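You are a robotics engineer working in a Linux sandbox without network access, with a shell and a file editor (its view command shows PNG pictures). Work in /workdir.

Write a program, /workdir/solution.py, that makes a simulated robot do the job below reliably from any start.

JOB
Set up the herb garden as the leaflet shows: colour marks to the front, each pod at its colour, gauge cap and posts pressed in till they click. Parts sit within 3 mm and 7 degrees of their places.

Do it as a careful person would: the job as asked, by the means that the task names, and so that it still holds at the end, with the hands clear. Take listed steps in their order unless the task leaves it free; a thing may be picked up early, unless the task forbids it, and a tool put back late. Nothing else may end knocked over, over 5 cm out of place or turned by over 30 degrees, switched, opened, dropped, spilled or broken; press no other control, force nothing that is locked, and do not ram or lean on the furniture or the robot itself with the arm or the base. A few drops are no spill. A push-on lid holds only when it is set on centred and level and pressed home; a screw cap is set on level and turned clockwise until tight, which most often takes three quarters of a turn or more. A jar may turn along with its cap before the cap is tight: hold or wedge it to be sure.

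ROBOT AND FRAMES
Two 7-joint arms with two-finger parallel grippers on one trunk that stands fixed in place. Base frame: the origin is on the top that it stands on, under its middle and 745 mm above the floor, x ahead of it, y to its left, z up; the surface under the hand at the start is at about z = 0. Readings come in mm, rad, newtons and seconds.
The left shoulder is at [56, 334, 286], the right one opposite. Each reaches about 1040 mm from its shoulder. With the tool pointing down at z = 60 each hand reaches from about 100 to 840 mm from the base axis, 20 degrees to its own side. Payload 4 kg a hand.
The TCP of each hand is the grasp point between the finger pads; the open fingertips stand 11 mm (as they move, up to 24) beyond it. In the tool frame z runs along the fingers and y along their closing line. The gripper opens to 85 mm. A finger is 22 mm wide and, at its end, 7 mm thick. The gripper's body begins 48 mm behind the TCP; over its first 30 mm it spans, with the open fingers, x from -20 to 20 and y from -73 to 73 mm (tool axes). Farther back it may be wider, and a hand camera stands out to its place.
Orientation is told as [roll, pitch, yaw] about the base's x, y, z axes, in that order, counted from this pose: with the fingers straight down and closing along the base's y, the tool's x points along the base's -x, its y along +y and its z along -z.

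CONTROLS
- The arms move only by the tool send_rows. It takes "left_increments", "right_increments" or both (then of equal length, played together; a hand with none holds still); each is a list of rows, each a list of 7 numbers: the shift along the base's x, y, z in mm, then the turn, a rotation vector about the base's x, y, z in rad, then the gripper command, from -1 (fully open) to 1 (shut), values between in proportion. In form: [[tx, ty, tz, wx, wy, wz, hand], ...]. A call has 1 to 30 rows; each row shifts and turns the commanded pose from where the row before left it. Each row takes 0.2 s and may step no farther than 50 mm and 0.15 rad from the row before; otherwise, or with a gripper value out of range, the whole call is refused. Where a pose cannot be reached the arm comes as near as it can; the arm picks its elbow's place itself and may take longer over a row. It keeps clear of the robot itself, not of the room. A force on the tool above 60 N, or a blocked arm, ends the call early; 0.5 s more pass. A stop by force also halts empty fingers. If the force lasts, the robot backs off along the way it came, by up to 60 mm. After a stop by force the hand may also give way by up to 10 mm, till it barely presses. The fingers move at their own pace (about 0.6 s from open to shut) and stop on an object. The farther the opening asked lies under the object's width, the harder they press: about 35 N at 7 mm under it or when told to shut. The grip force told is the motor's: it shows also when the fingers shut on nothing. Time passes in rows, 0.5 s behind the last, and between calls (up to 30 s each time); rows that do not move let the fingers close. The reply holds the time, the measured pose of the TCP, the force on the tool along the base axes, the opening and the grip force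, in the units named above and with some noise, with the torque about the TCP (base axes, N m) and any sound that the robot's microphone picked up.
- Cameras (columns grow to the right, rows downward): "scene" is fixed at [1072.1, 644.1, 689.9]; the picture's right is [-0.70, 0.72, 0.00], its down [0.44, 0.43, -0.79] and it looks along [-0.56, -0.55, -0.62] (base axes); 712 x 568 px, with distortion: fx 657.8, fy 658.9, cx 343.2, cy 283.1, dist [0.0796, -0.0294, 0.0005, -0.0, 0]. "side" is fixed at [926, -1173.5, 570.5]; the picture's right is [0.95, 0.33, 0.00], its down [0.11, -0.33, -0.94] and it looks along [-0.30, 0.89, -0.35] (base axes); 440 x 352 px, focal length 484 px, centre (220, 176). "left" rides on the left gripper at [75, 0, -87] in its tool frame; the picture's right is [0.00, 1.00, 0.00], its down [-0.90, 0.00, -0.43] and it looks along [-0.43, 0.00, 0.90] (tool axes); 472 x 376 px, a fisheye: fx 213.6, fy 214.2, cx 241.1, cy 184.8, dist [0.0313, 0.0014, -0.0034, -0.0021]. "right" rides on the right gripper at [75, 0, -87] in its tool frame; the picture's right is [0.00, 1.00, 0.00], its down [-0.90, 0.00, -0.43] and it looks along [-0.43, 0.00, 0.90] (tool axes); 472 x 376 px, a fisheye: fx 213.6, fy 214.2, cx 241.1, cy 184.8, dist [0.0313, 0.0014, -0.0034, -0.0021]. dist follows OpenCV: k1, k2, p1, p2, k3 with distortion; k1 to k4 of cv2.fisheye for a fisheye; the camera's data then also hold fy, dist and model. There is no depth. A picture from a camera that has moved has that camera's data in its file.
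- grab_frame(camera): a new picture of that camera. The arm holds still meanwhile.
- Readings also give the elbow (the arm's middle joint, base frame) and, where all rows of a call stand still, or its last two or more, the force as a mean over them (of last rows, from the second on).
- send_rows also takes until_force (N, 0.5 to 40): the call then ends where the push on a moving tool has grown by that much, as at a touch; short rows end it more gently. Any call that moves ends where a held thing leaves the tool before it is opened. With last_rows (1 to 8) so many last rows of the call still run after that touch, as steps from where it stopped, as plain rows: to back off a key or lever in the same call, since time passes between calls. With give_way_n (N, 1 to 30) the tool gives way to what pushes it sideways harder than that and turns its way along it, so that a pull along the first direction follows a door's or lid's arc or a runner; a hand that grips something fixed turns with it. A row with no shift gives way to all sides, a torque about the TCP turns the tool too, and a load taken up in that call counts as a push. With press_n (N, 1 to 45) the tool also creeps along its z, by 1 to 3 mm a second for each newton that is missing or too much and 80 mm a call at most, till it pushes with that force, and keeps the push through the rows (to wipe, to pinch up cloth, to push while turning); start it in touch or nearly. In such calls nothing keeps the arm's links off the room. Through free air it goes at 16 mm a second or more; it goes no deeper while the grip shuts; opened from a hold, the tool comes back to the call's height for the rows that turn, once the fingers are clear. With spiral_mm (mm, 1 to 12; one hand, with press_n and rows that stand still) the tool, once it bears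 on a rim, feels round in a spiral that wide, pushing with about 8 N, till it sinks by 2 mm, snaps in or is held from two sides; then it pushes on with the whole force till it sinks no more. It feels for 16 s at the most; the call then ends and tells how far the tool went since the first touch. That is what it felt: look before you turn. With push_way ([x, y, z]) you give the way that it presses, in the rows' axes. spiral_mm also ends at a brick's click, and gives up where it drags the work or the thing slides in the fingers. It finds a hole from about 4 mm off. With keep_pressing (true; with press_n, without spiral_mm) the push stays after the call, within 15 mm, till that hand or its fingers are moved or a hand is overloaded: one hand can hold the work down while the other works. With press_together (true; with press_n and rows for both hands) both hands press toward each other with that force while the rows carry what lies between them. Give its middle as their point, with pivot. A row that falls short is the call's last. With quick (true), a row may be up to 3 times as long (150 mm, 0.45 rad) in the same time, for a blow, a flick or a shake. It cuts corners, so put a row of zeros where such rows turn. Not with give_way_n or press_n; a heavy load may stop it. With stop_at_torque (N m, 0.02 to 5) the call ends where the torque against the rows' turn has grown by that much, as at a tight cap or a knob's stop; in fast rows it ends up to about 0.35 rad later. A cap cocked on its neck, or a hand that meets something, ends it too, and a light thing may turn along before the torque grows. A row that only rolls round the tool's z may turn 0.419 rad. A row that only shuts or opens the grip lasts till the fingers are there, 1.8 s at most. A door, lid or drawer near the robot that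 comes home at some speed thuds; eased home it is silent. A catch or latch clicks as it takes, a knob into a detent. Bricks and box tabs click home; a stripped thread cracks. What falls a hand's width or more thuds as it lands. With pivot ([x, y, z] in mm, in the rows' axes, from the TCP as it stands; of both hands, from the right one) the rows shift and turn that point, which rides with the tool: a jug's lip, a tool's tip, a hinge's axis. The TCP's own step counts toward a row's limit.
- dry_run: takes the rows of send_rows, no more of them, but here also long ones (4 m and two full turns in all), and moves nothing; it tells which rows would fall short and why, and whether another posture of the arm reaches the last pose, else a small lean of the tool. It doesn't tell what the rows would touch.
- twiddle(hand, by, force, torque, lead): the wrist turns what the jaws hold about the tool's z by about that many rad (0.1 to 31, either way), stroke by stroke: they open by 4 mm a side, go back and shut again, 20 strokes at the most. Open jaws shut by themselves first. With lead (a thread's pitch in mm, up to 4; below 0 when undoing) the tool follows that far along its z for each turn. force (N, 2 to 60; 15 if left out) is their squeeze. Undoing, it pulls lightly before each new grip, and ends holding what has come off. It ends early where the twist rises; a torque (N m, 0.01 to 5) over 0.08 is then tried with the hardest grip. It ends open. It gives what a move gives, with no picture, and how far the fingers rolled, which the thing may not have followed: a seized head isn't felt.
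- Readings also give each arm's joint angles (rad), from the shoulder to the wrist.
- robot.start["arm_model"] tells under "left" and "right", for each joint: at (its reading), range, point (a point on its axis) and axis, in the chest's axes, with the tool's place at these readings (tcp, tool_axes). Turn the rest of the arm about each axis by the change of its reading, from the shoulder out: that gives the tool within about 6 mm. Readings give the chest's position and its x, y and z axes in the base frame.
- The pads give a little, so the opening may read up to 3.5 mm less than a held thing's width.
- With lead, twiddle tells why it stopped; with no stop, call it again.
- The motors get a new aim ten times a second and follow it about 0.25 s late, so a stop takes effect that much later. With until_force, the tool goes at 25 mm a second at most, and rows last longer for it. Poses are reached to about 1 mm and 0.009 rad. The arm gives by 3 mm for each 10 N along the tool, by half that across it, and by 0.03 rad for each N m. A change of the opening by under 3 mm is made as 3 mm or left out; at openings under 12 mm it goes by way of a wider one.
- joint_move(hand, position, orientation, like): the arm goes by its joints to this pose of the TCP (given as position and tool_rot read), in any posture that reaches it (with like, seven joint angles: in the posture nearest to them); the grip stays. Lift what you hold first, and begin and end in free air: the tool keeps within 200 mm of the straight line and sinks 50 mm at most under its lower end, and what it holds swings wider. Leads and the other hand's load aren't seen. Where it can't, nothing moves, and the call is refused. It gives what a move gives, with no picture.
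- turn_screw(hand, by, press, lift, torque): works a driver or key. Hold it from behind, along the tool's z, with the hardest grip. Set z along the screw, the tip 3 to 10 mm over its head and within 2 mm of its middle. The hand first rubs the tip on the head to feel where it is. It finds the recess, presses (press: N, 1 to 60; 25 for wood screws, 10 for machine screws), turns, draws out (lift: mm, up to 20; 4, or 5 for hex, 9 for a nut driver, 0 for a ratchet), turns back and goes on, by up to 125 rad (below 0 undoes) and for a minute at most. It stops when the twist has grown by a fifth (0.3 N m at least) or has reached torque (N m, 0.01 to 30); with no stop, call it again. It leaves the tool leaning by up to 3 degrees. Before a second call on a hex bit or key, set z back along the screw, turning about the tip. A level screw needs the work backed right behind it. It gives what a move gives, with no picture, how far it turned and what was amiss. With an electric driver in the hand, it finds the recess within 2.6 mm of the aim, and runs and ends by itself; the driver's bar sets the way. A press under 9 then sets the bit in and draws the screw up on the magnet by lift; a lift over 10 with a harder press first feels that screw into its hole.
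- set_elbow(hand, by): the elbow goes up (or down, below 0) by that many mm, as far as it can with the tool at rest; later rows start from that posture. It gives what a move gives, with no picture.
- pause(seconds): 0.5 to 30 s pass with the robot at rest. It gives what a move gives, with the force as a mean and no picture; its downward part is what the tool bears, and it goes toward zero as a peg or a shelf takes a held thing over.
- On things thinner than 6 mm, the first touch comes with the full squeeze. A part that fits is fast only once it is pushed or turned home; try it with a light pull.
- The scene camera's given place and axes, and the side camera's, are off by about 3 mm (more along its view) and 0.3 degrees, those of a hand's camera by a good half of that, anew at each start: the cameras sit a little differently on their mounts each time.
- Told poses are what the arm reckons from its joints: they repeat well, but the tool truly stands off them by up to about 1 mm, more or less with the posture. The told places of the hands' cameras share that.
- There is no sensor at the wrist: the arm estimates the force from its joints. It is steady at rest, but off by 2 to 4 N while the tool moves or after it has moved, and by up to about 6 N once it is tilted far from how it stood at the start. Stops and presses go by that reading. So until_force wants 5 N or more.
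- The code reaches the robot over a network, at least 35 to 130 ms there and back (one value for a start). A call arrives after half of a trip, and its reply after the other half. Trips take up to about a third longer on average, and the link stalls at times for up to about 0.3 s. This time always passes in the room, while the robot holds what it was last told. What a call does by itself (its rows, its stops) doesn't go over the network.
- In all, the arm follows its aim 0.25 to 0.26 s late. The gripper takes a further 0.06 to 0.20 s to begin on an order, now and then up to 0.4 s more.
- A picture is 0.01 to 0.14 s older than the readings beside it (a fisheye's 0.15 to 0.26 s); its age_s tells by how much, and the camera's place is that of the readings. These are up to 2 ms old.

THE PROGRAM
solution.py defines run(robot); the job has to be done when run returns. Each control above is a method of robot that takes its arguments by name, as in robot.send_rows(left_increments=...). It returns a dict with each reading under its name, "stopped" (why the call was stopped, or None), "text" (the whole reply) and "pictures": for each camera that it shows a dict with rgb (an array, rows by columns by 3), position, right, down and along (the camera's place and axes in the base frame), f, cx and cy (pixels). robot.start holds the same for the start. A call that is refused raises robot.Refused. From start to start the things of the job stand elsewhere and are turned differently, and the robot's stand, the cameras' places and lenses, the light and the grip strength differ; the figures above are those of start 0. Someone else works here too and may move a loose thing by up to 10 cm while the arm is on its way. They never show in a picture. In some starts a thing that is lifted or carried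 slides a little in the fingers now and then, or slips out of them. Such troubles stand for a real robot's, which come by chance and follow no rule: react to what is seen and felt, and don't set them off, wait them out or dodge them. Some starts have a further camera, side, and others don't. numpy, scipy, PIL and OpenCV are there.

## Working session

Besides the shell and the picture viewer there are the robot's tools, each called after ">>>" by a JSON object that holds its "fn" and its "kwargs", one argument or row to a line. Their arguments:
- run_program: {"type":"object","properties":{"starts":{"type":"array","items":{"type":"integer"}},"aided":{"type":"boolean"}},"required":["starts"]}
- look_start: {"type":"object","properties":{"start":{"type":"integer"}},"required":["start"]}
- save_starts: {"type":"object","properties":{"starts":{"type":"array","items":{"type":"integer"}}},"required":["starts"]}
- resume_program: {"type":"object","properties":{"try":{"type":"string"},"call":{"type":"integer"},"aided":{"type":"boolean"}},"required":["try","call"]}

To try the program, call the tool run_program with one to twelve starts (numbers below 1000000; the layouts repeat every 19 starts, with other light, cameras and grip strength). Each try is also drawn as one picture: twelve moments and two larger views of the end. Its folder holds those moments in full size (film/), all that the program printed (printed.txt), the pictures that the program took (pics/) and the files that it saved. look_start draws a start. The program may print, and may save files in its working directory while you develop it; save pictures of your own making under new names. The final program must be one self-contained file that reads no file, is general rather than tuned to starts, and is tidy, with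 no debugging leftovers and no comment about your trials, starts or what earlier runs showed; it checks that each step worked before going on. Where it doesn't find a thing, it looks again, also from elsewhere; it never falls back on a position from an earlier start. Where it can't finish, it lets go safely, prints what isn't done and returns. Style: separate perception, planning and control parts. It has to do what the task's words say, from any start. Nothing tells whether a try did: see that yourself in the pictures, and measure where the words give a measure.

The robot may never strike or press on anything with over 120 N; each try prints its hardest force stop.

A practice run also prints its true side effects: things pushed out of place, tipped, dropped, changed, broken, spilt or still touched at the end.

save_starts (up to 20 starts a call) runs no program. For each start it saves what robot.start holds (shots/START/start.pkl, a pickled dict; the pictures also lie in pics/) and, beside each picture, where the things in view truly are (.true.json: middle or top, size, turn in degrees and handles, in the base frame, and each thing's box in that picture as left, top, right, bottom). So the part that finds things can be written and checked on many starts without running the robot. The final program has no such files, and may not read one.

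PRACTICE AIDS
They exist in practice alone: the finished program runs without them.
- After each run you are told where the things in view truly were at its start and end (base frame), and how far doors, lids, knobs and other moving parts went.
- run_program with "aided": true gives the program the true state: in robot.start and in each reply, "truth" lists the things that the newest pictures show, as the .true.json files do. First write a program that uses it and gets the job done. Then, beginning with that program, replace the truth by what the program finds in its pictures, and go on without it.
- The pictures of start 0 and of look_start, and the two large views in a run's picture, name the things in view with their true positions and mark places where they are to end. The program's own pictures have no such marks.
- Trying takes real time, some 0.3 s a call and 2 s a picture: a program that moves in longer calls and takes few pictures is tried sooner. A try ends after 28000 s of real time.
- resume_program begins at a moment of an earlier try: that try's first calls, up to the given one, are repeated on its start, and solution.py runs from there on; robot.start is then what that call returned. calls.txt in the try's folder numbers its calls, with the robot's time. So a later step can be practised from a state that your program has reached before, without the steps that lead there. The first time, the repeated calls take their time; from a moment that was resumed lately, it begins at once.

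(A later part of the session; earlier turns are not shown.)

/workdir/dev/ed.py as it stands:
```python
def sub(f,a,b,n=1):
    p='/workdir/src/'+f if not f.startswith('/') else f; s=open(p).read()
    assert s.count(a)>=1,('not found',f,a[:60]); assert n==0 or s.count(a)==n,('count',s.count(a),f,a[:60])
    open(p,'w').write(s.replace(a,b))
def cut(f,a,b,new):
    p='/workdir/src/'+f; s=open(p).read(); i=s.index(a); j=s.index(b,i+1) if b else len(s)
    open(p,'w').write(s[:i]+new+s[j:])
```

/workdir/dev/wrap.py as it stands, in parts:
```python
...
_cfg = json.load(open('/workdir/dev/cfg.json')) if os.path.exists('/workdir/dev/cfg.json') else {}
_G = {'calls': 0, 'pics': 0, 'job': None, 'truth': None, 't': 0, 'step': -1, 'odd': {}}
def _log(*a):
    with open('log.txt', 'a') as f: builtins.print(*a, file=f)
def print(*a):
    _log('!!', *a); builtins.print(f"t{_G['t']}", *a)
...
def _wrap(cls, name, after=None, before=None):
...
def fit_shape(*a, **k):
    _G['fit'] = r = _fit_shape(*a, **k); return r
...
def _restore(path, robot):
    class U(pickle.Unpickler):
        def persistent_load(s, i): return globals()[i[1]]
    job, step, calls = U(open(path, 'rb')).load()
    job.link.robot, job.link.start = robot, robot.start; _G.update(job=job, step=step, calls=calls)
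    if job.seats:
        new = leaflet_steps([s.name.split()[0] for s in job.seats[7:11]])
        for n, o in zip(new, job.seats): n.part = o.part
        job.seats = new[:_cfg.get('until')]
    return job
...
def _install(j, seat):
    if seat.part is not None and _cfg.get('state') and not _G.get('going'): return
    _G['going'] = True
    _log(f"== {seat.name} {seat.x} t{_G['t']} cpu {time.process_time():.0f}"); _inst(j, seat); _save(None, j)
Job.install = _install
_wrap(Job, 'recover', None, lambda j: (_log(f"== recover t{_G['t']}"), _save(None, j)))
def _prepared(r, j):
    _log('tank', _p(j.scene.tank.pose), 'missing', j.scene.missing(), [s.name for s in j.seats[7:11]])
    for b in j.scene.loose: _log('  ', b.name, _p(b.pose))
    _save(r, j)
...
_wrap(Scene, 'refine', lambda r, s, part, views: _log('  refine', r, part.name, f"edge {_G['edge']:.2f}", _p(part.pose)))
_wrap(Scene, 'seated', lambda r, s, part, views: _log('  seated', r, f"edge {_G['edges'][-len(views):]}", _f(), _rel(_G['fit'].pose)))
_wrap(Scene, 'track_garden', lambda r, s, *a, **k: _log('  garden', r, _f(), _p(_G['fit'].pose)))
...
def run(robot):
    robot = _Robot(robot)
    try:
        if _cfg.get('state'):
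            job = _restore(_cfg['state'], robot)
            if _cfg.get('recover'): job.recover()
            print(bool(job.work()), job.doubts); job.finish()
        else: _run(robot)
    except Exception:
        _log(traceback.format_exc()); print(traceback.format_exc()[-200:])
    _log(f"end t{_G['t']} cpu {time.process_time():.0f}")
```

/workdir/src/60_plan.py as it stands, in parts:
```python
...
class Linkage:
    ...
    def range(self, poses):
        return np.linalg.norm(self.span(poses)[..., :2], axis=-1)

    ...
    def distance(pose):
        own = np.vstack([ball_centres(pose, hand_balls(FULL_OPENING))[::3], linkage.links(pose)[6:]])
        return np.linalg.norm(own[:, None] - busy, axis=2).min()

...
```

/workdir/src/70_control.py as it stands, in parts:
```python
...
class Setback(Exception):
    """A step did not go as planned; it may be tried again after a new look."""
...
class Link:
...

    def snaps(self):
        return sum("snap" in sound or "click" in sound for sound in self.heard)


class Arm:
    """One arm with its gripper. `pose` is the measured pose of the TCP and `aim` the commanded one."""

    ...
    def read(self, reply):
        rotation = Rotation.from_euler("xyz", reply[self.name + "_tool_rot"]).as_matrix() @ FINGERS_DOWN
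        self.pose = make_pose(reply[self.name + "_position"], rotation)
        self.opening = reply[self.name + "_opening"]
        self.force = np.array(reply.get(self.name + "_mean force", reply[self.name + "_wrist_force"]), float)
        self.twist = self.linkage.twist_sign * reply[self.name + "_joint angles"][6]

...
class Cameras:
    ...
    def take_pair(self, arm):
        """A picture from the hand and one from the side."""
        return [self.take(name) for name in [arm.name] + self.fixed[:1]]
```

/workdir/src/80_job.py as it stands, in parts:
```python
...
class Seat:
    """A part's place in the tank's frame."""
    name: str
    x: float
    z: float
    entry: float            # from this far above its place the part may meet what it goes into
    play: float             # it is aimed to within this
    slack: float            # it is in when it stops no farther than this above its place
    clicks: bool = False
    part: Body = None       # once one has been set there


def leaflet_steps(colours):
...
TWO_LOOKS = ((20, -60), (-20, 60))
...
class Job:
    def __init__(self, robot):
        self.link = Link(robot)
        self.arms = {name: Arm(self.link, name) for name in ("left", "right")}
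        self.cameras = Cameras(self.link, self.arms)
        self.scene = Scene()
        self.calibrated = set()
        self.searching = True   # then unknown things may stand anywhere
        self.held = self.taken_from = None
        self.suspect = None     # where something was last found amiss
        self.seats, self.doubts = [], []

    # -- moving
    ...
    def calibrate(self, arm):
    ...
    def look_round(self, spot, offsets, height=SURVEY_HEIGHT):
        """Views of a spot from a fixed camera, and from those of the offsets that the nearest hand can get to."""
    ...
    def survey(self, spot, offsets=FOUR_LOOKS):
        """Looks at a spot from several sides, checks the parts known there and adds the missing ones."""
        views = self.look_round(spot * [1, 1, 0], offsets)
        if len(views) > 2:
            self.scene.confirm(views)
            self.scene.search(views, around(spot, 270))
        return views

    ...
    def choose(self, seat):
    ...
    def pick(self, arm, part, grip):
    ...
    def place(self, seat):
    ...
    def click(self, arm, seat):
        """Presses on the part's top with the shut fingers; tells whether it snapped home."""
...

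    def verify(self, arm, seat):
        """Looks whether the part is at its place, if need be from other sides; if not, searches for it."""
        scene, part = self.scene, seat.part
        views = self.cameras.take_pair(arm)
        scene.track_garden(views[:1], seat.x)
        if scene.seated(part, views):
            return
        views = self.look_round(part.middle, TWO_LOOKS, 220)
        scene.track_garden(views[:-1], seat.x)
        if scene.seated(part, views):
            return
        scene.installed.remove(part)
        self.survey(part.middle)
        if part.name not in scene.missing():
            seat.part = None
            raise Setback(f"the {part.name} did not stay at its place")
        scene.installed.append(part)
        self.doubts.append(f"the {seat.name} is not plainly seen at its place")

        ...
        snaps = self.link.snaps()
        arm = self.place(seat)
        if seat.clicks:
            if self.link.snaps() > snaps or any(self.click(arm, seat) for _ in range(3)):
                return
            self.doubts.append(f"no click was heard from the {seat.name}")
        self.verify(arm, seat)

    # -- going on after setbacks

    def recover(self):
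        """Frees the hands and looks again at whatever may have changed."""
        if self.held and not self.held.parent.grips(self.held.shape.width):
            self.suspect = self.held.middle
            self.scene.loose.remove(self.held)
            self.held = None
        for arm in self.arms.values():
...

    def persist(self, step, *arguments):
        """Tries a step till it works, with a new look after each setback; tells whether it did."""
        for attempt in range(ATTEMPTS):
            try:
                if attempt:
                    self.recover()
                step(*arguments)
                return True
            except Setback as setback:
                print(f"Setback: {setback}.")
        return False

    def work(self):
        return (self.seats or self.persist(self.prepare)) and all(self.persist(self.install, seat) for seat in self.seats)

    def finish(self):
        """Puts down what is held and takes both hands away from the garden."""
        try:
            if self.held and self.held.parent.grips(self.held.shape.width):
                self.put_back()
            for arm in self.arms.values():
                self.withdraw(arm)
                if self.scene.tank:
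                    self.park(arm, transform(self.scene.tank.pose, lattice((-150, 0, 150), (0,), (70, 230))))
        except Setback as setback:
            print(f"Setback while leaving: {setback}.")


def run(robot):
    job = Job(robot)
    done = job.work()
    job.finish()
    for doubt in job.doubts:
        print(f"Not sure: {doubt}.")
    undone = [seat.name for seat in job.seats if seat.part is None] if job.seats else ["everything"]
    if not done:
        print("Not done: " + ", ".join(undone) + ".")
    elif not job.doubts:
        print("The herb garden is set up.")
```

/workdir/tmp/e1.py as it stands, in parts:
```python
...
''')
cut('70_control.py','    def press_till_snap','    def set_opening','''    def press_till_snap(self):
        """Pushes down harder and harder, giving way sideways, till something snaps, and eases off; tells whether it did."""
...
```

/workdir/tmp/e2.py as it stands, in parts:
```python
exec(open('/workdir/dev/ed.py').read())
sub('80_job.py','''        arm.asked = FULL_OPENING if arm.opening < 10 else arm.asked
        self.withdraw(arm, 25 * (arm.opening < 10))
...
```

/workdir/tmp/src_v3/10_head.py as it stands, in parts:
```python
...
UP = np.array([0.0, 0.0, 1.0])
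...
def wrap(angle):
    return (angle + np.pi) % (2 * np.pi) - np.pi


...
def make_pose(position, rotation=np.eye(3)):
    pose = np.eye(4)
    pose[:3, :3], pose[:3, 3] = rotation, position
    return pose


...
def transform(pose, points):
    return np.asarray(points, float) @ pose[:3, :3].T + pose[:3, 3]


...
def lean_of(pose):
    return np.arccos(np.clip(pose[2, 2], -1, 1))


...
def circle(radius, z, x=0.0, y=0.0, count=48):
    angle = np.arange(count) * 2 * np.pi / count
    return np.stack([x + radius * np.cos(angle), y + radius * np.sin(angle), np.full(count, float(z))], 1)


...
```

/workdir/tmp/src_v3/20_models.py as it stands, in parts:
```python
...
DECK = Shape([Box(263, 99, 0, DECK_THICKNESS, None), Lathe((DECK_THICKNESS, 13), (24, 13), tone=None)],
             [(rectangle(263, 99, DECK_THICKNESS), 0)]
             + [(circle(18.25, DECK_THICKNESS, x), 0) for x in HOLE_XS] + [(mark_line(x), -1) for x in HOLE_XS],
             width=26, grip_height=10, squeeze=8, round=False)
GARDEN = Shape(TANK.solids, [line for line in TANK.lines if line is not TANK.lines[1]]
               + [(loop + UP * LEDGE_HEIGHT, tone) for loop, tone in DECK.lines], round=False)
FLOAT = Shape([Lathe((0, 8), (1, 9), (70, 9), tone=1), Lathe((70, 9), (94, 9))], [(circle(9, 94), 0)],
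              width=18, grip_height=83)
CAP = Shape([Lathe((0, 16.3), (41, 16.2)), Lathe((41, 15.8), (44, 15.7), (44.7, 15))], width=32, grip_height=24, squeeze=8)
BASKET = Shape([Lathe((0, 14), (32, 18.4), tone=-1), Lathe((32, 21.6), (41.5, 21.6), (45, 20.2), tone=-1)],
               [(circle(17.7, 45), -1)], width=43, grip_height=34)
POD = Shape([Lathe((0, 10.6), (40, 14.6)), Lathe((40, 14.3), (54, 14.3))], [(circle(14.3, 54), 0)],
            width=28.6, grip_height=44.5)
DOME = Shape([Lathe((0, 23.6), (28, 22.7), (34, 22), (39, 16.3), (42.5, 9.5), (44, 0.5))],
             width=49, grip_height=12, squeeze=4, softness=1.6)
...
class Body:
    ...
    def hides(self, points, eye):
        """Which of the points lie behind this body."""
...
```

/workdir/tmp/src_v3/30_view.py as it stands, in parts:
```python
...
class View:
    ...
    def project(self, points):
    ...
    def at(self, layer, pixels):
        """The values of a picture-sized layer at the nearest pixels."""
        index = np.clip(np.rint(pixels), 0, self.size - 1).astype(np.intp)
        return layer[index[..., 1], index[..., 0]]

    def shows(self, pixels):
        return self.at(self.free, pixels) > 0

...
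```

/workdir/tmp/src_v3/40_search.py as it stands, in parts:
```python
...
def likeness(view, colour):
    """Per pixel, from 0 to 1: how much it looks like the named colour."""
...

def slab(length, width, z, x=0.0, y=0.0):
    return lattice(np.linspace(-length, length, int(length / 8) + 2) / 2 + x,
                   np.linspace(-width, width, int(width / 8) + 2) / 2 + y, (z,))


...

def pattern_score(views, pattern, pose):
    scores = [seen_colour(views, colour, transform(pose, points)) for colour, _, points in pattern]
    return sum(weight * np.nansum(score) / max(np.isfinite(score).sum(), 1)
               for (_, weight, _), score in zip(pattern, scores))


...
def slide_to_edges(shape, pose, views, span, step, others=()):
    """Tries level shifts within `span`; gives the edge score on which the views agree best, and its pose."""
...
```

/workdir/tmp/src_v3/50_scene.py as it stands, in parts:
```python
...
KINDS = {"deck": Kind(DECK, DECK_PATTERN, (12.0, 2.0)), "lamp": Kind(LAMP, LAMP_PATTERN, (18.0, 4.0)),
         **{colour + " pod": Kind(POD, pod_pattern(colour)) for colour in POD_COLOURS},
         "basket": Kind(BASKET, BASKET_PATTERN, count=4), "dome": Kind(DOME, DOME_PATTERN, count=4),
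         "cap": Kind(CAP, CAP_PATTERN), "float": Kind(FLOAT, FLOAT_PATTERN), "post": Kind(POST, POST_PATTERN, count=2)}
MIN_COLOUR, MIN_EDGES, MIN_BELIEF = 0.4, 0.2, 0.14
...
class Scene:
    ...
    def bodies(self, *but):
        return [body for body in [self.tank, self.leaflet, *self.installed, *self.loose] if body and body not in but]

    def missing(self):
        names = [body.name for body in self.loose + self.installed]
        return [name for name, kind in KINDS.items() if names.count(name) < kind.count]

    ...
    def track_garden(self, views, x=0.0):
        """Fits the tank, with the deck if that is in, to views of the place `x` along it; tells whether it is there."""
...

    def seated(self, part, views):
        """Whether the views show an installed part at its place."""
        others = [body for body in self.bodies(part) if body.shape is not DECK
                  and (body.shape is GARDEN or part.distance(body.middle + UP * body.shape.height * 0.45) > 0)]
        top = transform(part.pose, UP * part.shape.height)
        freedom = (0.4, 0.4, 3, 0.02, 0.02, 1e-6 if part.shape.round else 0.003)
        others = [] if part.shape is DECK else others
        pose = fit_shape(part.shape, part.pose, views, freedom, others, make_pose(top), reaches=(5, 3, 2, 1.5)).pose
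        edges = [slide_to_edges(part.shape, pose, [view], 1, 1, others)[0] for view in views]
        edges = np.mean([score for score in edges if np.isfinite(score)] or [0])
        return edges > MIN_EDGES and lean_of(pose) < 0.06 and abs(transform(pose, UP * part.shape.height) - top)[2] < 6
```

```bash
cd /workdir && cat > tmp/e3.py <<'EOF'
exec(open('/workdir/dev/ed.py').read())
cut('50_scene.py','    def seated(',None,'''    def seated(self, part, views):
        """Whether the views show an installed part at its place, by its outline and by its colour."""
        others = [body for body in self.bodies(part) if body.shape is not DECK
                  and (body.shape is GARDEN or part.distance(body.middle + UP * body.shape.height * 0.45) > 0)]
        top = transform(part.pose, UP * part.shape.height)
        freedom = (0.4, 0.4, 3, 0.02, 0.02, 1e-6 if part.shape.round else 0.003)
        others = [] if part.shape is DECK else others
        pose = fit_shape(part.shape, part.pose, views, freedom, others, make_pose(top), reaches=(5, 3, 2, 1.5)).pose
        edges = [slide_to_edges(part.shape, pose, [view], 1, 1, others)[0] for view in views]
        edges = np.mean([score for score in edges if np.isfinite(score)] or [0])
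        if edges < MIN_EDGES or lean_of(pose) > 0.06 or abs(transform(pose, UP * part.shape.height) - top)[2] > 6:
            return False
        if part.shape is DOME:
            return colour_share(views, "dark", transform(part.pose, BASKET_RIM_IN_DOME), others) < 0.04
        if part.shape is POD or part.shape is CAP:
            colour, _, points = KINDS[part.name].pattern[0]
            return colour_share(views, colour, transform(part.pose, points), others) > 0.45
        return part.shape is not BASKET or edges > 0.3

    def uncovered(self, part):
        """Whether no small part has been put in or over this one."""
        return not any(other.shape.round and np.linalg.norm((other.middle - part.middle)[:2]) < 10
                       for other in self.installed[self.installed.index(part) + 1:])
''')
sub('40_search.py','''def slab(length''','''def colour_share(views, colour, points, others):
    """How much the points have the colour, over the views in which the other bodies leave them free; NaN if none do."""
    values = []
    for view in views:
        pixels = view.project(points)
        shown = view.shows(pixels)
        for other in others:
            shown[shown] = ~other.hides(points[shown], view.eye)
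        values += list(view.at(likeness(view, colour), pixels[shown]))
    return np.mean(values) if values else np.nan


def slab(length''')
sub('40_search.py','''

def pattern_score(''','''BASKET_RIM_IN_DOME = circle(19.5, 13, count=16)


def pattern_score(''')
sub('70_control.py','''    def snaps(self):
        return sum("snap" in sound or "click" in sound for sound in self.heard)
''','''    def snaps(self):
        return sum("snap" in sound or "click" in sound for sound in self.heard)

    def thuds(self):
        return sum("thud" in sound for sound in self.heard)
''')
cut('80_job.py','    def verify(','    # -- going on after','''    def verify(self, seat, views):
        """Checks that the part is at its place, if need be from other sides; if it is not, searches for it."""
        scene, part = self.scene, seat.part
        if scene.seated(part, views):
            return
        views = self.look_round(part.middle, TWO_LOOKS, 220)
        scene.track_garden(views[:-1], seat.x)
        if scene.seated(part, views):
            return
        scene.installed.remove(part)
        self.survey(part.middle)
        if part.name not in scene.missing():
            seat.part = None
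            raise Setback(f"the {part.name} did not stay at its place")
        scene.installed.append(part)
        seat.doubt = "is not plainly seen at its place"

    def review(self):
        """Looks whether the small parts that are in have stayed in."""
        thuds = self.link.thuds()
        for side in (-1, 1):
            seats = [seat for seat in self.seats if seat.part and seat.part.shape.round and seat.part.shape is not FLOAT
                     and np.copysign(1, seat.x) == side and self.scene.uncovered(seat.part)]
            if seats:
                views = self.look_round(transform(self.scene.tank.pose, [80 * side, 0, 100]), [(0, 0)], 240)
                self.scene.track_garden(views[:-1], 80 * side)
            for seat in seats:
                self.verify(seat, views)
        self.thuds_explained = thuds

    def install(self, seat):
        if self.held is None:
            part, transfer = self.choose(seat)
            arm = self.arms[transfer.hand]
            if arm.name not in self.calibrated:
                self.calibrate(arm)
            self.pick(arm, part, transfer.grip)
        snaps = self.link.snaps()
        arm = self.place(seat)
        seat.doubt = None
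        if seat.clicks:
            if self.link.snaps() > snaps or any(self.click(arm, seat) for _ in range(3)):
                return
            seat.doubt = "was not heard to click"
        views = self.cameras.take_pair(arm)
        self.scene.track_garden(views[:1], seat.x)
        self.verify(seat, views)

    def open_seats(self):
        return [seat for seat in self.seats if seat.part is None]

    def advance(self):
        """Does the first step of the leaflet that is not done."""
        for seat in self.open_seats()[:1]:
            if self.held is None and (self.link.thuds() > self.thuds_explained or seat is self.seats[-1]):
                self.review()
            self.install(seat)

''')
sub('80_job.py','''    part: Body = None       # once one has been set there
''','''    part: Body = None       # once one has been set there
    doubt: str = None
''')
sub('80_job.py','''        self.seats, self.doubts = [], []
''','''        self.seats, self.thuds_explained = [], 0
''')
cut('80_job.py','    def work(','    def finish(','''    def work(self):
        if self.seats or self.persist(self.prepare):
            for _ in range(2 * len(self.seats)):
                if not self.open_seats() or not self.persist(self.advance):
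                    break

''')
sub('80_job.py','def persist(self, step, *arguments):','def persist(self, step):')
sub('80_job.py','step(*arguments)','step()')
cut('80_job.py','def run(robot):',None,'''    def report(self):
        lines = [f"Not sure: the {seat.name} {seat.doubt}." for seat in self.seats if seat.part and seat.doubt]
        undone = [seat.name for seat in self.open_seats()] if self.seats else ["everything"]
        if undone:
            lines.append("Not done: " + ", ".join(undone) + ".")
        print("\\n".join(lines) or "The herb garden is set up.")


def run(robot):
    job = Job(robot)
    job.work()
    job.finish()
    job.report()
''')
sub('80_job.py','''            print(f"Setback while leaving: {setback}.")


    def report''','''            print(f"Setback while leaving: {setback}.")

    def report''')
sub('/workdir/dev/wrap.py',"print(bool(job.work()), job.doubts); job.finish()","job.work(); job.finish(); job.report()")
sub('/workdir/dev/wrap.py',"""    if seat.part is not None and _cfg.get('state') and not _G.get('going'): return
    _G['going'] = True
""","")
sub('/workdir/dev/wrap.py',"def _prepared(r, j):","""_wrap(Job, 'review', None, lambda j: _log(f"== review t{_G['t']}"))
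_share = colour_share
def colour_share(*a):
    r = _share(*a); _G['share'] = round(float(r), 2); return r
def _prepared(r, j):""")
sub('/workdir/dev/wrap.py',"""_log('  seated', r, f"edge""","""_log('  seated', r, part.name, 'colour', _G.pop('share', None), f"edge""")
sub('/workdir/dev/wrap.py',"    if job.seats:\n        new =","    job.__dict__.setdefault('thuds_explained', 0)\n    if job.seats:\n        new =")
EOF
python tmp/e3.py && dev/build.sh dev/wrap.py && cat dev/cfg.json && python dev/t19.py 012_start11 012_start12 012_start14 012_start15 012_start17 012_start18 012_start19 012_start20 012_start8 012_start26 012_start35 2>/dev/null | cut -c1-40
```

```text
2028 solution.py
{}
('basket', False) 68 ok 0.01 eh[-0.01  0
('basket', True) 88 ok 1.0 eh[0.42 0.45 
('cap', False) 11 ok 0.0 eh[0.06 0.07 0.
('cap', True) 67 ok 0.96 eh[0.11 0.35 0.
('dome', False) 88 ok 0.0 eh[0.06 0.11 0
('dome', True) 66 ok 0.98 eh[0.17 0.22 0
('pod', False) 88 ok 0.0 eh[0.05 0.09 0.
('pod', True) 88 ok 1.0 eh[0.31 0.37 0.5
```

```bash
cd /workdir && python - <<'EOF'
exec(open('/workdir/dev/ed.py').read())
sub('80_job.py','seat.part.shape.round and seat.part.shape is not FLOAT\n','seat.part.shape.round and not seat.clicks\n')
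EOF
dev/build.sh dev/wrap.py
```

```text
2028 solution.py
```

>>> {"fn": "run_program", "kwargs": {
  "starts": [26,22,23,24,25,27,28,29,30,31,32,33],
  "aided": true
}}

```text
start 26: the program ran to its end; ended at 525 s after 408 calls; force stops 0; side effects: none; picture: runs/013_start26/film.png
truly, at the start (base frame, mm): herb garden tank middle [526.0, 151.0, 35.0], turned 13.0 degrees; planting deck middle [491.0, -243.0, 24.0], turned -179.0 degrees; level float middle [385.0, 448.0, 51.0], turned 89.0 degrees; pod basket middle [640.0, 369.0, 27.0], turned 89.0 degrees; basil pod middle [514.0, 446.0, 31.0], turned 89.0 degrees; pod dome middle [643.0, 519.0, 26.0], turned 89.0 degrees; pod basket middle [580.0, 348.0, 27.0], turned -98.0 degrees; chive pod middle [642.0, 444.0, 31.0], turned 89.0 degrees; pod dome middle [579.0, 520.0, 26.0], turned 89.0 degrees; pod basket middle [512.0, 371.0, 27.0], turned 89.0 degrees; dill pod middle [450.0, 447.0, 31.0], turned 89.0 degrees; pod dome middle [515.0, 521.0, 26.0], turned 89.0 degrees; pod basket middle [448.0, 372.0, 27.0], turned 89.0 degrees; chilli pod middle [578.0, 445.0, 31.0], turned 89.0 degrees; pod dome middle [451.0, 522.0, 26.0], turned 89.0 degrees; grow lamp middle [516.0, -128.0, 28.0], turned -179.0 degrees
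truly, at the end (base frame, mm): herb garden tank middle [524.0, 152.0, 35.0], turned 14.0 degrees; planting deck middle [524.0, 152.0, 74.0], turned 14.0 degrees; level float middle [524.0, 152.0, 53.0], turned 42.0 degrees; pod basket middle [478.0, 141.0, 61.0], turned 62.0 degrees; basil pod middle [424.0, 128.0, 68.0], turned 57.0 degrees; pod dome middle [423.0, 127.0, 92.0], turned 73.0 degrees; pod basket middle [423.0, 127.0, 61.0], turned -130.0 degrees; chive pod middle [478.0, 140.0, 68.0], turned 75.0 degrees; pod dome middle [478.0, 141.0, 92.0], turned 87.0 degrees; pod basket middle [569.0, 163.0, 61.0], turned 72.0 degrees; dill pod middle [569.0, 164.0, 68.0], turned 42.0 degrees; pod dome middle [569.0, 163.0, 92.0], turned 89.0 degrees; pod basket middle [625.0, 177.0, 61.0], turned 58.0 degrees; chilli pod middle [624.0, 176.0, 68.0], turned 58.0 degrees; pod dome middle [625.0, 177.0, 92.0], turned 58.0 degrees; grow lamp middle [524.0, 151.0, 225.0], turned -166.0 degrees
t525.1 The herb garden is set up.

start 22: the program ran to its end; ended at 620 s after 466 calls; force stops 0; side effects: none; picture: runs/013_start22/film.png
truly, at the start (base frame, mm): herb garden tank middle [483.0, 21.0, 35.0], turned -78.0 degrees; planting deck middle [505.0, -376.0, 24.0], turned -179.0 degrees; level float middle [402.0, 349.0, 51.0], turned 88.0 degrees; pod basket middle [657.0, 267.0, 27.0], turned 88.0 degrees; basil pod middle [531.0, 346.0, 31.0], turned 88.0 degrees; pod dome middle [661.0, 417.0, 26.0], turned 88.0 degrees; pod basket middle [598.0, 259.0, 27.0], turned 89.0 degrees; chive pod middle [659.0, 342.0, 31.0], turned 88.0 degrees; pod dome middle [598.0, 419.0, 26.0], turned 88.0 degrees; pod basket middle [529.0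, 271.0, 27.0], turned 88.0 degrees; dill pod middle [467.0, 347.0, 31.0], turned 88.0 degrees; pod dome middle [534.0, 421.0, 26.0], turned 88.0 degrees; pod basket middle [465.0, 272.0, 27.0], turned 88.0 degrees; chilli pod middle [595.0, 344.0, 31.0], turned 88.0 degrees; pod dome middle [470.0, 422.0, 26.0], turned 88.0 degrees; grow lamp middle [530.0, -261.0, 28.0], turned -179.0 degrees
truly, at the end (base frame, mm): herb garden tank middle [483.0, 4.0, 35.0], turned -77.0 degrees; planting deck middle [484.0, 4.0, 74.0], turned -77.0 degrees; level float middle [483.0, 4.0, 53.0], turned 56.0 degrees; pod basket middle [474.0, 50.0, 61.0], turned 58.0 degrees; basil pod middle [461.0, 106.0, 68.0], turned 55.0 degrees; pod dome middle [461.0, 106.0, 92.0], turned 40.0 degrees; pod basket middle [461.0, 106.0, 61.0], turned 71.0 degrees; chive pod middle [474.0, 51.0, 68.0], turned 43.0 degrees; pod dome middle [474.0, 50.0, 92.0], turned 42.0 degrees; pod basket middle [495.0, -42.0, 61.0], turned 43.0 degrees; dill pod middle [495.0, -42.0, 68.0], turned 43.0 degrees; pod dome middle [494.0, -42.0, 92.0], turned 24.0 degrees; pod basket middle [507.0, -98.0, 61.0], turned 56.0 degrees; chilli pod middle [508.0, -98.0, 68.0], turned 42.0 degrees; pod dome middle [507.0, -97.0, 92.0], turned 56.0 degrees; grow lamp middle [484.0, 3.0, 225.0], turned -77.0 degrees
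t142.6 Setback: the deck does not go in.
t620.4 The herb garden is set up.

start 23: the program ran to its end; ended at 505 s after 400 calls; force stops 0; side effects: none; picture: runs/013_start23/film.png
truly, at the start (base frame, mm): herb garden tank middle [517.0, 72.0, 35.0], turned 23.0 degrees; planting deck middle [495.0, -329.0, 24.0], turned 174.0 degrees; level float middle [392.0, 349.0, 51.0], turned 94.0 degrees; pod basket middle [654.0, 293.0, 27.0], turned 94.0 degrees; basil pod middle [521.0, 358.0, 31.0], turned 94.0 degrees; pod dome middle [643.0, 442.0, 26.0], turned 94.0 degrees; pod basket middle [590.0, 288.0, 27.0], turned 94.0 degrees; chive pod middle [648.0, 367.0, 31.0], turned 94.0 degrees; pod dome middle [579.0, 438.0, 26.0], turned 94.0 degrees; pod basket middle [526.0, 283.0, 27.0], turned 94.0 degrees; dill pod middle [457.0, 353.0, 31.0], turned 94.0 degrees; pod dome middle [515.0, 433.0, 26.0], turned 94.0 degrees; pod basket middle [462.0, 279.0, 27.0], turned 94.0 degrees; chilli pod middle [585.0, 363.0, 31.0], turned 94.0 degrees; pod dome middle [451.0, 428.0, 26.0], turned 94.0 degrees; grow lamp middle [535.0, -217.0, 28.0], turned 174.0 degrees
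truly, at the end (base frame, mm): herb garden tank middle [517.0, 72.0, 35.0], turned 23.0 degrees; planting deck middle [517.0, 72.0, 74.0], turned 23.0 degrees; level float middle [517.0, 73.0, 53.0], turned 57.0 degrees; pod basket middle [420.0, 32.0, 61.0], turned 56.0 degrees; basil pod middle [421.0, 32.0, 68.0], turned 70.0 degrees; pod dome middle [420.0, 32.0, 92.0], turned 72.0 degrees; pod basket middle [474.0, 54.0, 61.0], turned 85.0 degrees; chive pod middle [474.0, 54.0, 68.0], turned 71.0 degrees; pod dome middle [474.0, 55.0, 92.0], turned 85.0 degrees; pod basket middle [561.0, 90.0, 61.0], turned 87.0 degrees; dill pod middle [562.0, 90.0, 68.0], turned 42.0 degrees; pod dome middle [561.0, 90.0, 92.0], turned 87.0 degrees; pod basket middle [613.0, 112.0, 61.0], turned 73.0 degrees; chilli pod middle [613.0, 112.0, 68.0], turned 73.0 degrees; pod dome middle [613.0, 112.0, 92.0], turned 52.0 degrees; grow lamp middle [517.0, 72.0, 225.0], turned -157.0 degrees
t504.6 The herb garden is set up.

start 24: the program ran to its end; ended at 559 s after 449 calls; force stops 0; side effects: none; picture: runs/013_start24/film.png
truly, at the start (base frame, mm): herb garden tank middle [551.0, -6.0, 35.0], turned 110.0 degrees; planting deck middle [468.0, -392.0, 24.0], turned -180.0 degrees; level float middle [389.0, 347.0, 51.0], turned 92.0 degrees; pod basket middle [649.0, 283.0, 27.0], turned 92.0 degrees; basil pod middle [517.0, 353.0, 31.0], turned 92.0 degrees; pod dome middle [642.0, 433.0, 26.0], turned 92.0 degrees; pod basket middle [585.0, 280.0, 27.0], turned 92.0 degrees; chive pod middle [645.0, 358.0, 31.0], turned 92.0 degrees; pod dome middle [578.0, 430.0, 26.0], turned 92.0 degrees; pod basket middle [521.0, 278.0, 27.0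], turned 92.0 degrees; dill pod middle [454.0, 350.0, 31.0], turned 92.0 degrees; pod dome middle [514.0, 428.0, 26.0], turned 92.0 degrees; pod basket middle [457.0, 275.0, 27.0], turned 92.0 degrees; chilli pod middle [581.0, 355.0, 31.0], turned 92.0 degrees; pod dome middle [450.0, 425.0, 26.0], turned 92.0 degrees; grow lamp middle [495.0, -277.0, 28.0], turned -180.0 degrees
truly, at the end (base frame, mm): herb garden tank middle [550.0, -5.0, 35.0], turned 110.0 degrees; planting deck middle [549.0, -5.0, 74.0], turned 110.0 degrees; level float middle [550.0, -5.0, 53.0], turned 53.0 degrees; pod basket middle [585.0, -102.0, 61.0], turned 55.0 degrees; basil pod middle [585.0, -103.0, 68.0], turned 54.0 degrees; pod dome middle [566.0, -48.0, 92.0], turned 53.0 degrees; pod basket middle [565.0, -48.0, 61.0], turned 53.0 degrees; chive pod middle [566.0, -49.0, 68.0], turned 54.0 degrees; pod dome middle [585.0, -102.0, 92.0], turned 37.0 degrees; pod basket middle [532.0, 40.0, 61.0], turned 60.0 degrees; dill pod middle [533.0, 40.0, 68.0], turned 43.0 degrees; pod dome middle [532.0, 40.0, 92.0], turned 35.0 degrees; pod basket middle [512.0, 94.0, 61.0], turned 81.0 degrees; chilli pod middle [513.0, 93.0, 68.0], turned 76.0 degrees; pod dome middle [512.0, 94.0, 92.0], turned 78.0 degrees; grow lamp middle [550.0, -5.0, 225.0], turned -70.0 degrees
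t62.9 Setback: the right arm was stopped on its way.
t558.8 The herb garden is set up.

start 25: the program ran to its end; ended at 526 s after 403 calls; force stops 0; side effects: none; picture: runs/013_start25/film.png
truly, at the start (base frame, mm): herb garden tank middle [499.0, 14.0, 35.0], turned 129.0 degrees; planting deck middle [489.0, -395.0, 24.0], turned -176.0 degrees; level float middle [388.0, 345.0, 51.0], turned 90.0 degrees; pod basket middle [645.0, 270.0, 27.0], turned 90.0 degrees; basil pod middle [517.0, 345.0, 31.0], turned 90.0 degrees; pod dome middle [645.0, 420.0, 26.0], turned 90.0 degrees; pod basket middle [581.0, 270.0, 27.0], turned 90.0 degrees; chive pod middle [645.0, 345.0, 31.0], turned 90.0 degrees; pod dome middle [581.0, 420.0, 26.0], turned 90.0 degrees; pod basket middle [517.0, 270.0, 27.0], turned 90.0 degrees; dill pod middle [453.0, 345.0, 31.0], turned 90.0 degrees; pod dome middle [517.0, 420.0, 26.0], turned 90.0 degrees; pod basket middle [453.0, 270.0, 27.0], turned 90.0 degrees; chilli pod middle [581.0, 345.0, 31.0], turned 90.0 degrees; pod dome middle [446.0, 411.0, 26.0], turned -22.0 degrees; grow lamp middle [522.0, -253.0, 28.0], turned 15.0 degrees
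truly, at the end (base frame, mm): herb garden tank middle [499.0, 12.0, 35.0], turned 129.0 degrees; planting deck middle [500.0, 11.0, 74.0], turned 129.0 degrees; level float middle [499.0, 11.0, 53.0], turned 54.0 degrees; pod basket middle [565.0, -69.0, 61.0], turned 55.0 degrees; basil pod middle [565.0, -69.0, 68.0], turned 54.0 degrees; pod dome middle [469.0, 48.0, 92.0], turned 52.0 degrees; pod basket middle [529.0, -25.0, 61.0], turned 68.0 degrees; chive pod middle [530.0, -25.0, 68.0], turned 52.0 degrees; pod dome middle [529.0, -25.0, 92.0], turned 39.0 degrees; pod basket middle [470.0, 48.0, 61.0], turned 70.0 degrees; dill pod middle [471.0, 49.0, 68.0], turned 54.0 degrees; pod dome middle [565.0, -69.0, 92.0], turned 39.0 degrees; pod basket middle [434.0, 92.0, 61.0], turned 67.0 degrees; chilli pod middle [435.0, 93.0, 68.0], turned 53.0 degrees; pod dome middle [434.0, 92.0, 92.0], turned -118.0 degrees; grow lamp middle [500.0, 12.0, 225.0], turned 129.0 degrees
t525.7 The herb garden is set up.

start 27: the program ran to its end; ended at 572 s after 438 calls; force stops 0; side effects: none; picture: runs/013_start27/film.png
truly, at the start (base frame, mm): herb garden tank middle [560.0, 64.0, 35.0], turned -83.0 degrees; planting deck middle [502.0, -315.0, 24.0], turned 178.0 degrees; level float middle [388.0, 389.0, 51.0], turned 89.0 degrees; pod basket middle [644.0, 311.0, 27.0], turned 89.0 degrees; basil pod middle [517.0, 388.0, 31.0], turned 89.0 degrees; pod dome middle [646.0, 461.0, 26.0], turned 89.0 degrees; pod basket middle [580.0, 312.0, 27.0], turned 89.0 degrees; chive pod middle [645.0, 386.0, 31.0], turned 89.0 degrees; pod dome middle [582.0, 462.0, 26.0], turned 89.0 degrees; pod basket middle [516.0, 313.0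, 27.0], turned 89.0 degrees; dill pod middle [453.0, 389.0, 31.0], turned 89.0 degrees; pod dome middle [518.0, 463.0, 26.0], turned 89.0 degrees; pod basket middle [439.0, 312.0, 27.0], turned -109.0 degrees; chilli pod middle [581.0, 387.0, 31.0], turned 89.0 degrees; pod dome middle [454.0, 464.0, 26.0], turned 89.0 degrees; grow lamp middle [535.0, -202.0, 28.0], turned 178.0 degrees
truly, at the end (base frame, mm): herb garden tank middle [556.0, 66.0, 35.0], turned -83.0 degrees; planting deck middle [555.0, 66.0, 74.0], turned -83.0 degrees; level float middle [556.0, 66.0, 53.0], turned 51.0 degrees; pod basket middle [544.0, 170.0, 61.0], turned 68.0 degrees; basil pod middle [544.0, 169.0, 68.0], turned 53.0 degrees; pod dome middle [544.0, 170.0, 92.0], turned 53.0 degrees; pod basket middle [560.0, 20.0, 61.0], turned 73.0 degrees; chive pod middle [549.0, 113.0, 68.0], turned 38.0 degrees; pod dome middle [550.0, 112.0, 92.0], turned 18.0 degrees; pod basket middle [550.0, 113.0, 61.0], turned 37.0 degrees; dill pod middle [560.0, 21.0, 68.0], turned 49.0 degrees; pod dome middle [560.0, 20.0, 92.0], turned 25.0 degrees; pod basket middle [567.0, -37.0, 61.0], turned -162.0 degrees; chilli pod middle [567.0, -38.0, 68.0], turned 52.0 degrees; pod dome middle [567.0, -37.0, 92.0], turned 51.0 degrees; grow lamp middle [556.0, 66.0, 225.0], turned -83.0 degrees
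t572.1 The herb garden is set up.

start 28: the program ran to its end; ended at 519 s after 414 calls; force stops 0; side effects: none; picture: runs/013_start28/film.png
truly, at the start (base frame, mm): herb garden tank middle [553.0, 65.0, 35.0], turned 23.0 degrees; planting deck middle [510.0, -264.0, 24.0], turned -179.0 degrees; level float middle [393.0, 441.0, 51.0], turned 87.0 degrees; pod basket middle [646.0, 353.0, 27.0], turned 87.0 degrees; basil pod middle [522.0, 434.0, 31.0], turned 87.0 degrees; pod dome middle [654.0, 503.0, 26.0], turned 87.0 degrees; pod basket middle [582.0, 356.0, 27.0], turned 87.0 degrees; chive pod middle [650.0, 428.0, 31.0], turned 87.0 degrees; pod dome middle [590.0, 506.0, 26.0], turned 87.0 degrees; pod basket middle [518.0, 359.0, 27.0], turned 87.0 degrees; dill pod middle [458.0, 438.0, 31.0], turned 87.0 degrees; pod dome middle [526.0, 509.0, 26.0], turned 87.0 degrees; pod basket middle [454.0, 363.0, 27.0], turned 87.0 degrees; chilli pod middle [586.0, 431.0, 31.0], turned 87.0 degrees; pod dome middle [448.0, 509.0, 26.0], turned 1.0 degrees; grow lamp middle [537.0, -148.0, 28.0], turned -179.0 degrees
truly, at the end (base frame, mm): herb garden tank middle [551.0, 66.0, 35.0], turned 23.0 degrees; planting deck middle [552.0, 66.0, 74.0], turned 23.0 degrees; level float middle [551.0, 66.0, 53.0], turned 35.0 degrees; pod basket middle [456.0, 26.0, 61.0], turned 51.0 degrees; basil pod middle [457.0, 26.0, 68.0], turned 65.0 degrees; pod dome middle [456.0, 26.0, 92.0], turned 78.0 degrees; pod basket middle [508.0, 47.0, 61.0], turned 78.0 degrees; chive pod middle [509.0, 47.0, 68.0], turned 78.0 degrees; pod dome middle [508.0, 47.0, 92.0], turned 95.0 degrees; pod basket middle [595.0, 84.0,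 61.0], turned 79.0 degrees; dill pod middle [596.0, 84.0, 68.0], turned 34.0 degrees; pod dome middle [595.0, 84.0, 92.0], turned 79.0 degrees; pod basket middle [647.0, 106.0, 61.0], turned 61.0 degrees; chilli pod middle [647.0, 106.0, 68.0], turned 47.0 degrees; pod dome middle [647.0, 106.0, 92.0], turned -96.0 degrees; grow lamp middle [551.0, 66.0, 225.0], turned -157.0 degrees
t518.6 The herb garden is set up.

start 29: the program ran to its end; ended at 494 s after 407 calls; force stops 0; side effects: none; picture: runs/013_start29/film.png
truly, at the start (base frame, mm): herb garden tank middle [529.0, 28.0, 35.0], turned -7.0 degrees; planting deck middle [504.0, -347.0, 24.0], turned -174.0 degrees; level float middle [402.0, 353.0, 51.0], turned 93.0 degrees; pod basket middle [663.0, 293.0, 27.0], turned 93.0 degrees; basil pod middle [531.0, 361.0, 31.0], turned 93.0 degrees; pod dome middle [654.0, 443.0, 26.0], turned 93.0 degrees; pod basket middle [599.0, 289.0, 27.0], turned 93.0 degrees; chive pod middle [659.0, 368.0, 31.0], turned 93.0 degrees; pod dome middle [590.0, 439.0, 26.0], turned 93.0 degrees; pod basket middle [535.0, 286.0, 27.0], turned 93.0 degrees; dill pod middle [467.0, 357.0, 31.0], turned 93.0 degrees; pod dome middle [527.0, 435.0, 26.0], turned 93.0 degrees; pod basket middle [471.0, 282.0, 27.0], turned 93.0 degrees; chilli pod middle [595.0, 364.0, 31.0], turned 93.0 degrees; pod dome middle [463.0, 432.0, 26.0], turned 93.0 degrees; grow lamp middle [520.0, -229.0, 28.0], turned -174.0 degrees
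truly, at the end (base frame, mm): herb garden tank middle [529.0, 28.0, 35.0], turned -7.0 degrees; planting deck middle [529.0, 28.0, 74.0], turned -7.0 degrees; level float middle [529.0, 28.0, 53.0], turned 56.0 degrees; pod basket middle [427.0, 41.0, 61.0], turned 56.0 degrees; basil pod middle [426.0, 41.0, 68.0], turned 56.0 degrees; pod dome middle [427.0, 41.0, 92.0], turned 56.0 degrees; pod basket middle [482.0, 34.0, 61.0], turned 56.0 degrees; chive pod middle [482.0, 34.0, 68.0], turned 56.0 degrees; pod dome middle [482.0, 34.0, 92.0], turned 54.0 degrees; pod basket middle [575.0, 23.0, 61.0], turned 61.0 degrees; dill pod middle [575.0, 24.0, 68.0], turned 75.0 degrees; pod dome middle [575.0, 23.0, 92.0], turned 67.0 degrees; pod basket middle [632.0, 15.0, 61.0], turned 116.0 degrees; chilli pod middle [633.0, 16.0, 68.0], turned 56.0 degrees; pod dome middle [632.0, 15.0, 92.0], turned 26.0 degrees; grow lamp middle [529.0, 29.0, 225.0], turned 173.0 degrees
t493.8 The herb garden is set up.

start 30: the program ran to its end; ended at 521 s after 408 calls; force stops 0; side effects: none; picture: runs/013_start30/film.png
truly, at the start (base frame, mm): herb garden tank middle [520.0, -17.0, 35.0], turned -147.0 degrees; planting deck middle [501.0, -366.0, 24.0], turned -178.0 degrees; level float middle [392.0, 327.0, 51.0], turned 93.0 degrees; pod basket middle [653.0, 267.0, 27.0], turned 93.0 degrees; basil pod middle [521.0, 335.0, 31.0], turned 93.0 degrees; pod dome middle [644.0, 417.0, 26.0], turned 93.0 degrees; pod basket middle [589.0, 263.0, 27.0], turned 93.0 degrees; chive pod middle [648.0, 342.0, 31.0], turned 93.0 degrees; pod dome middle [580.0, 413.0, 26.0], turned 93.0 degrees; pod basket middle [525.0, 260.0, 27.0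], turned 93.0 degrees; dill pod middle [457.0, 331.0, 31.0], turned 93.0 degrees; pod dome middle [516.0, 410.0, 26.0], turned 93.0 degrees; pod basket middle [461.0, 256.0, 27.0], turned 93.0 degrees; chilli pod middle [584.0, 338.0, 31.0], turned 93.0 degrees; pod dome middle [452.0, 406.0, 26.0], turned 93.0 degrees; grow lamp middle [524.0, -249.0, 28.0], turned -178.0 degrees
truly, at the end (base frame, mm): herb garden tank middle [519.0, -16.0, 35.0], turned -147.0 degrees; planting deck middle [520.0, -16.0, 74.0], turned -147.0 degrees; level float middle [520.0, -16.0, 53.0], turned 51.0 degrees; pod basket middle [607.0, 40.0, 61.0], turned 64.0 degrees; basil pod middle [607.0, 40.0, 68.0], turned 79.0 degrees; pod dome middle [607.0, 40.0, 92.0], turned 82.0 degrees; pod basket middle [560.0, 10.0, 61.0], turned 95.0 degrees; chive pod middle [559.0, 10.0, 68.0], turned 85.0 degrees; pod dome middle [560.0, 10.0, 92.0], turned 98.0 degrees; pod basket middle [480.0, -40.0, 61.0], turned 93.0 degrees; dill pod middle [481.0, -41.0, 68.0], turned 52.0 degrees; pod dome middle [480.0, -40.0, 92.0], turned 91.0 degrees; pod basket middle [433.0, -72.0, 61.0], turned 66.0 degrees; chilli pod middle [432.0, -73.0, 68.0], turned 49.0 degrees; pod dome middle [433.0, -72.0, 92.0], turned 4.0 degrees; grow lamp middle [520.0, -16.0, 225.0], turned -147.0 degrees
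t520.5 The herb garden is set up.

start 31: the program ran to its end; ended at 633 s after 690 calls; force stops 0; side effects: none; picture: runs/013_start31/film.png
truly, at the start (base frame, mm): herb garden tank middle [527.0, -27.0, 35.0], turned 144.0 degrees; planting deck middle [467.0, -398.0, 24.0], turned 178.0 degrees; level float middle [389.0, 323.0, 51.0], turned 94.0 degrees; pod basket middle [650.0, 265.0, 27.0], turned 94.0 degrees; basil pod middle [518.0, 331.0, 31.0], turned 94.0 degrees; pod dome middle [640.0, 414.0, 26.0], turned 94.0 degrees; pod basket middle [587.0, 261.0, 27.0], turned 94.0 degrees; chive pod middle [645.0, 340.0, 31.0], turned 94.0 degrees; pod dome middle [577.0, 410.0, 26.0], turned 94.0 degrees; pod basket middle [523.0, 256.0, 27.0], turned 94.0 degrees; dill pod middle [454.0, 327.0, 31.0], turned 94.0 degrees; pod dome middle [513.0, 406.0, 26.0], turned 94.0 degrees; pod basket middle [459.0, 252.0, 27.0], turned 94.0 degrees; chilli pod middle [582.0, 335.0, 31.0], turned 94.0 degrees; pod dome middle [449.0, 402.0, 26.0], turned 94.0 degrees; grow lamp middle [500.0, -284.0, 28.0], turned 178.0 degrees
truly, at the end (base frame, mm): herb garden tank middle [527.0, -27.0, 35.0], turned 144.0 degrees; planting deck middle [496.0, -127.0, 44.0], turned 145.0 degrees; level float middle [389.0, 323.0, 51.0], turned 94.0 degrees; pod basket middle [650.0, 265.0, 27.0], turned 94.0 degrees; basil pod middle [518.0, 331.0, 31.0], turned 94.0 degrees; pod dome middle [640.0, 414.0, 26.0], turned 94.0 degrees; pod basket middle [587.0, 261.0, 27.0], turned 94.0 degrees; chive pod middle [645.0, 340.0, 31.0], turned 94.0 degrees; pod dome middle [577.0, 410.0, 26.0], turned 94.0 degrees; pod basket middle [523.0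, 256.0, 27.0], turned 94.0 degrees; dill pod middle [454.0, 327.0, 31.0], turned 94.0 degrees; pod dome middle [513.0, 406.0, 26.0], turned 94.0 degrees; pod basket middle [459.0, 252.0, 27.0], turned 94.0 degrees; chilli pod middle [582.0, 335.0, 31.0], turned 94.0 degrees; pod dome middle [449.0, 402.0, 26.0], turned 94.0 degrees; grow lamp middle [500.0, -284.0, 28.0], turned 178.0 degrees
t68.0 Setback: the right arm was stopped on its way.
t193.0 Setback: there is no way to bring a deck.
t314.8 Setback: there is no way to bring a deck.
t440.5 Setback: there is no way to bring a deck.
t542.8 Setback: the right arm fell short.
t630.2 Setback: the right arm fell short.
t633.1 Not done: deck, float, cap, basket, basket, basket, basket, green pod, purple pod, yellow pod, red pod, dome, dome, dome, dome, post, post, lamp.

start 32: the program ran to its end; ended at 554 s after 444 calls; force stops 0; side effects: none; picture: runs/013_start32/film.png
truly, at the start (base frame, mm): herb garden tank middle [535.0, -106.0, 35.0], turned 84.0 degrees; planting deck middle [483.0, -500.0, 24.0], turned -177.0 degrees; level float middle [388.0, 245.0, 51.0], turned 90.0 degrees; pod basket middle [645.0, 170.0, 27.0], turned 90.0 degrees; basil pod middle [517.0, 245.0, 31.0], turned 90.0 degrees; pod dome middle [645.0, 320.0, 26.0], turned 90.0 degrees; pod basket middle [581.0, 170.0, 27.0], turned 90.0 degrees; chive pod middle [645.0, 245.0, 31.0], turned 90.0 degrees; pod dome middle [581.0, 320.0, 26.0], turned 90.0 degrees; pod basket middle [517.0, 170.0, 27.0], turned 90.0 degrees; dill pod middle [453.0, 245.0, 31.0], turned 90.0 degrees; pod dome middle [517.0, 320.0, 26.0], turned 90.0 degrees; pod basket middle [439.0, 148.0, 27.0], turned 11.0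 degrees; chilli pod middle [581.0, 245.0, 31.0], turned 90.0 degrees; pod dome middle [444.0, 301.0, 26.0], turned 102.0 degrees; grow lamp middle [407.0, -392.0, 28.0], turned -3.0 degrees
truly, at the end (base frame, mm): herb garden tank middle [533.0, -106.0, 35.0], turned 84.0 degrees; planting deck middle [532.0, -105.0, 74.0], turned 84.0 degrees; level float middle [533.0, -105.0, 53.0], turned 54.0 degrees; pod basket middle [538.0, -59.0, 61.0], turned 25.0 degrees; basil pod middle [520.0, -208.0, 68.0], turned 55.0 degrees; pod dome middle [521.0, -208.0, 92.0], turned 38.0 degrees; pod basket middle [543.0, -1.0, 61.0], turned 70.0 degrees; chive pod middle [527.0, -151.0, 68.0], turned 24.0 degrees; pod dome middle [528.0, -151.0, 92.0], turned 28.0 degrees; pod basket middle [521.0, -208.0, 61.0], turned 54.0 degrees; dill pod middle [537.0, -58.0, 68.0], turned 69.0 degrees; pod dome middle [538.0, -59.0, 92.0], turned 7.0 degrees; pod basket middle [528.0, -151.0, 61.0], turned -11.0 degrees; chilli pod middle [542.0, -2.0, 68.0], turned 70.0 degrees; pod dome middle [543.0, -1.0, 93.0], turned 80.0 degrees; grow lamp middle [533.0, -106.0, 225.0], turned 84.0 degrees
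t217.8 Setback: the basket is not where it was.
t553.8 The herb garden is set up.

start 33: the program ran to its end; ended at 542 s after 420 calls; force stops 0; side effects: none; picture: runs/013_start33/film.png
truly, at the start (base frame, mm): herb garden tank middle [526.0, -20.0, 35.0], turned 12.0 degrees; planting deck middle [482.0, -393.0, 24.0], turned 179.0 degrees; level float middle [400.0, 342.0, 51.0], turned 86.0 degrees; pod basket middle [651.0, 250.0, 27.0], turned 86.0 degrees; basil pod middle [528.0, 333.0, 31.0], turned 86.0 degrees; pod dome middle [661.0, 400.0, 26.0], turned 86.0 degrees; pod basket middle [587.0, 254.0, 27.0], turned 86.0 degrees; chive pod middle [656.0, 325.0, 31.0], turned 86.0 degrees; pod dome middle [597.0, 404.0, 26.0], turned 86.0 degrees; pod basket middle [523.0, 259.0, 27.0], turned 86.0 degrees; dill pod middle [464.0, 338.0, 31.0], turned 86.0 degrees; pod dome middle [533.0, 408.0, 26.0], turned 86.0 degrees; pod basket middle [452.0, 272.0, 27.0], turned -179.0 degrees; chilli pod middle [592.0, 329.0, 31.0], turned 86.0 degrees; pod dome middle [466.0, 433.0, 26.0], turned -171.0 degrees; grow lamp middle [512.0, -278.0, 28.0], turned 179.0 degrees
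truly, at the end (base frame, mm): herb garden tank middle [527.0, -21.0, 35.0], turned 11.0 degrees; planting deck middle [528.0, -21.0, 74.0], turned 11.0 degrees; level float middle [527.0, -21.0, 53.0], turned 52.0 degrees; pod basket middle [425.0, -40.0, 61.0], turned 50.0 degrees; basil pod middle [424.0, -39.0, 68.0], turned 50.0 degrees; pod dome middle [425.0, -40.0, 92.0], turned 71.0 degrees; pod basket middle [482.0, -29.0, 61.0], turned 65.0 degrees; chive pod middle [481.0, -29.0, 68.0], turned 66.0 degrees; pod dome middle [482.0, -29.0, 92.0], turned 83.0 degrees; pod basket middle [573.0, -12.0, 61.0], turned 65.0 degrees; dill pod middle [573.0, -11.0, 68.0], turned 35.0 degrees; pod dome middle [573.0, -12.0, 92.0], turned 82.0 degrees; pod basket middle [630.0, -1.0, 61.0], turned 144.0 degrees; chilli pod middle [630.0, 0.0, 68.0], turned 48.0 degrees; pod dome middle [630.0, -1.0, 92.0], turned 135.0 degrees; grow lamp middle [528.0, -21.0, 225.0], turned -169.0 degrees
t542.4 The herb garden is set up.
```

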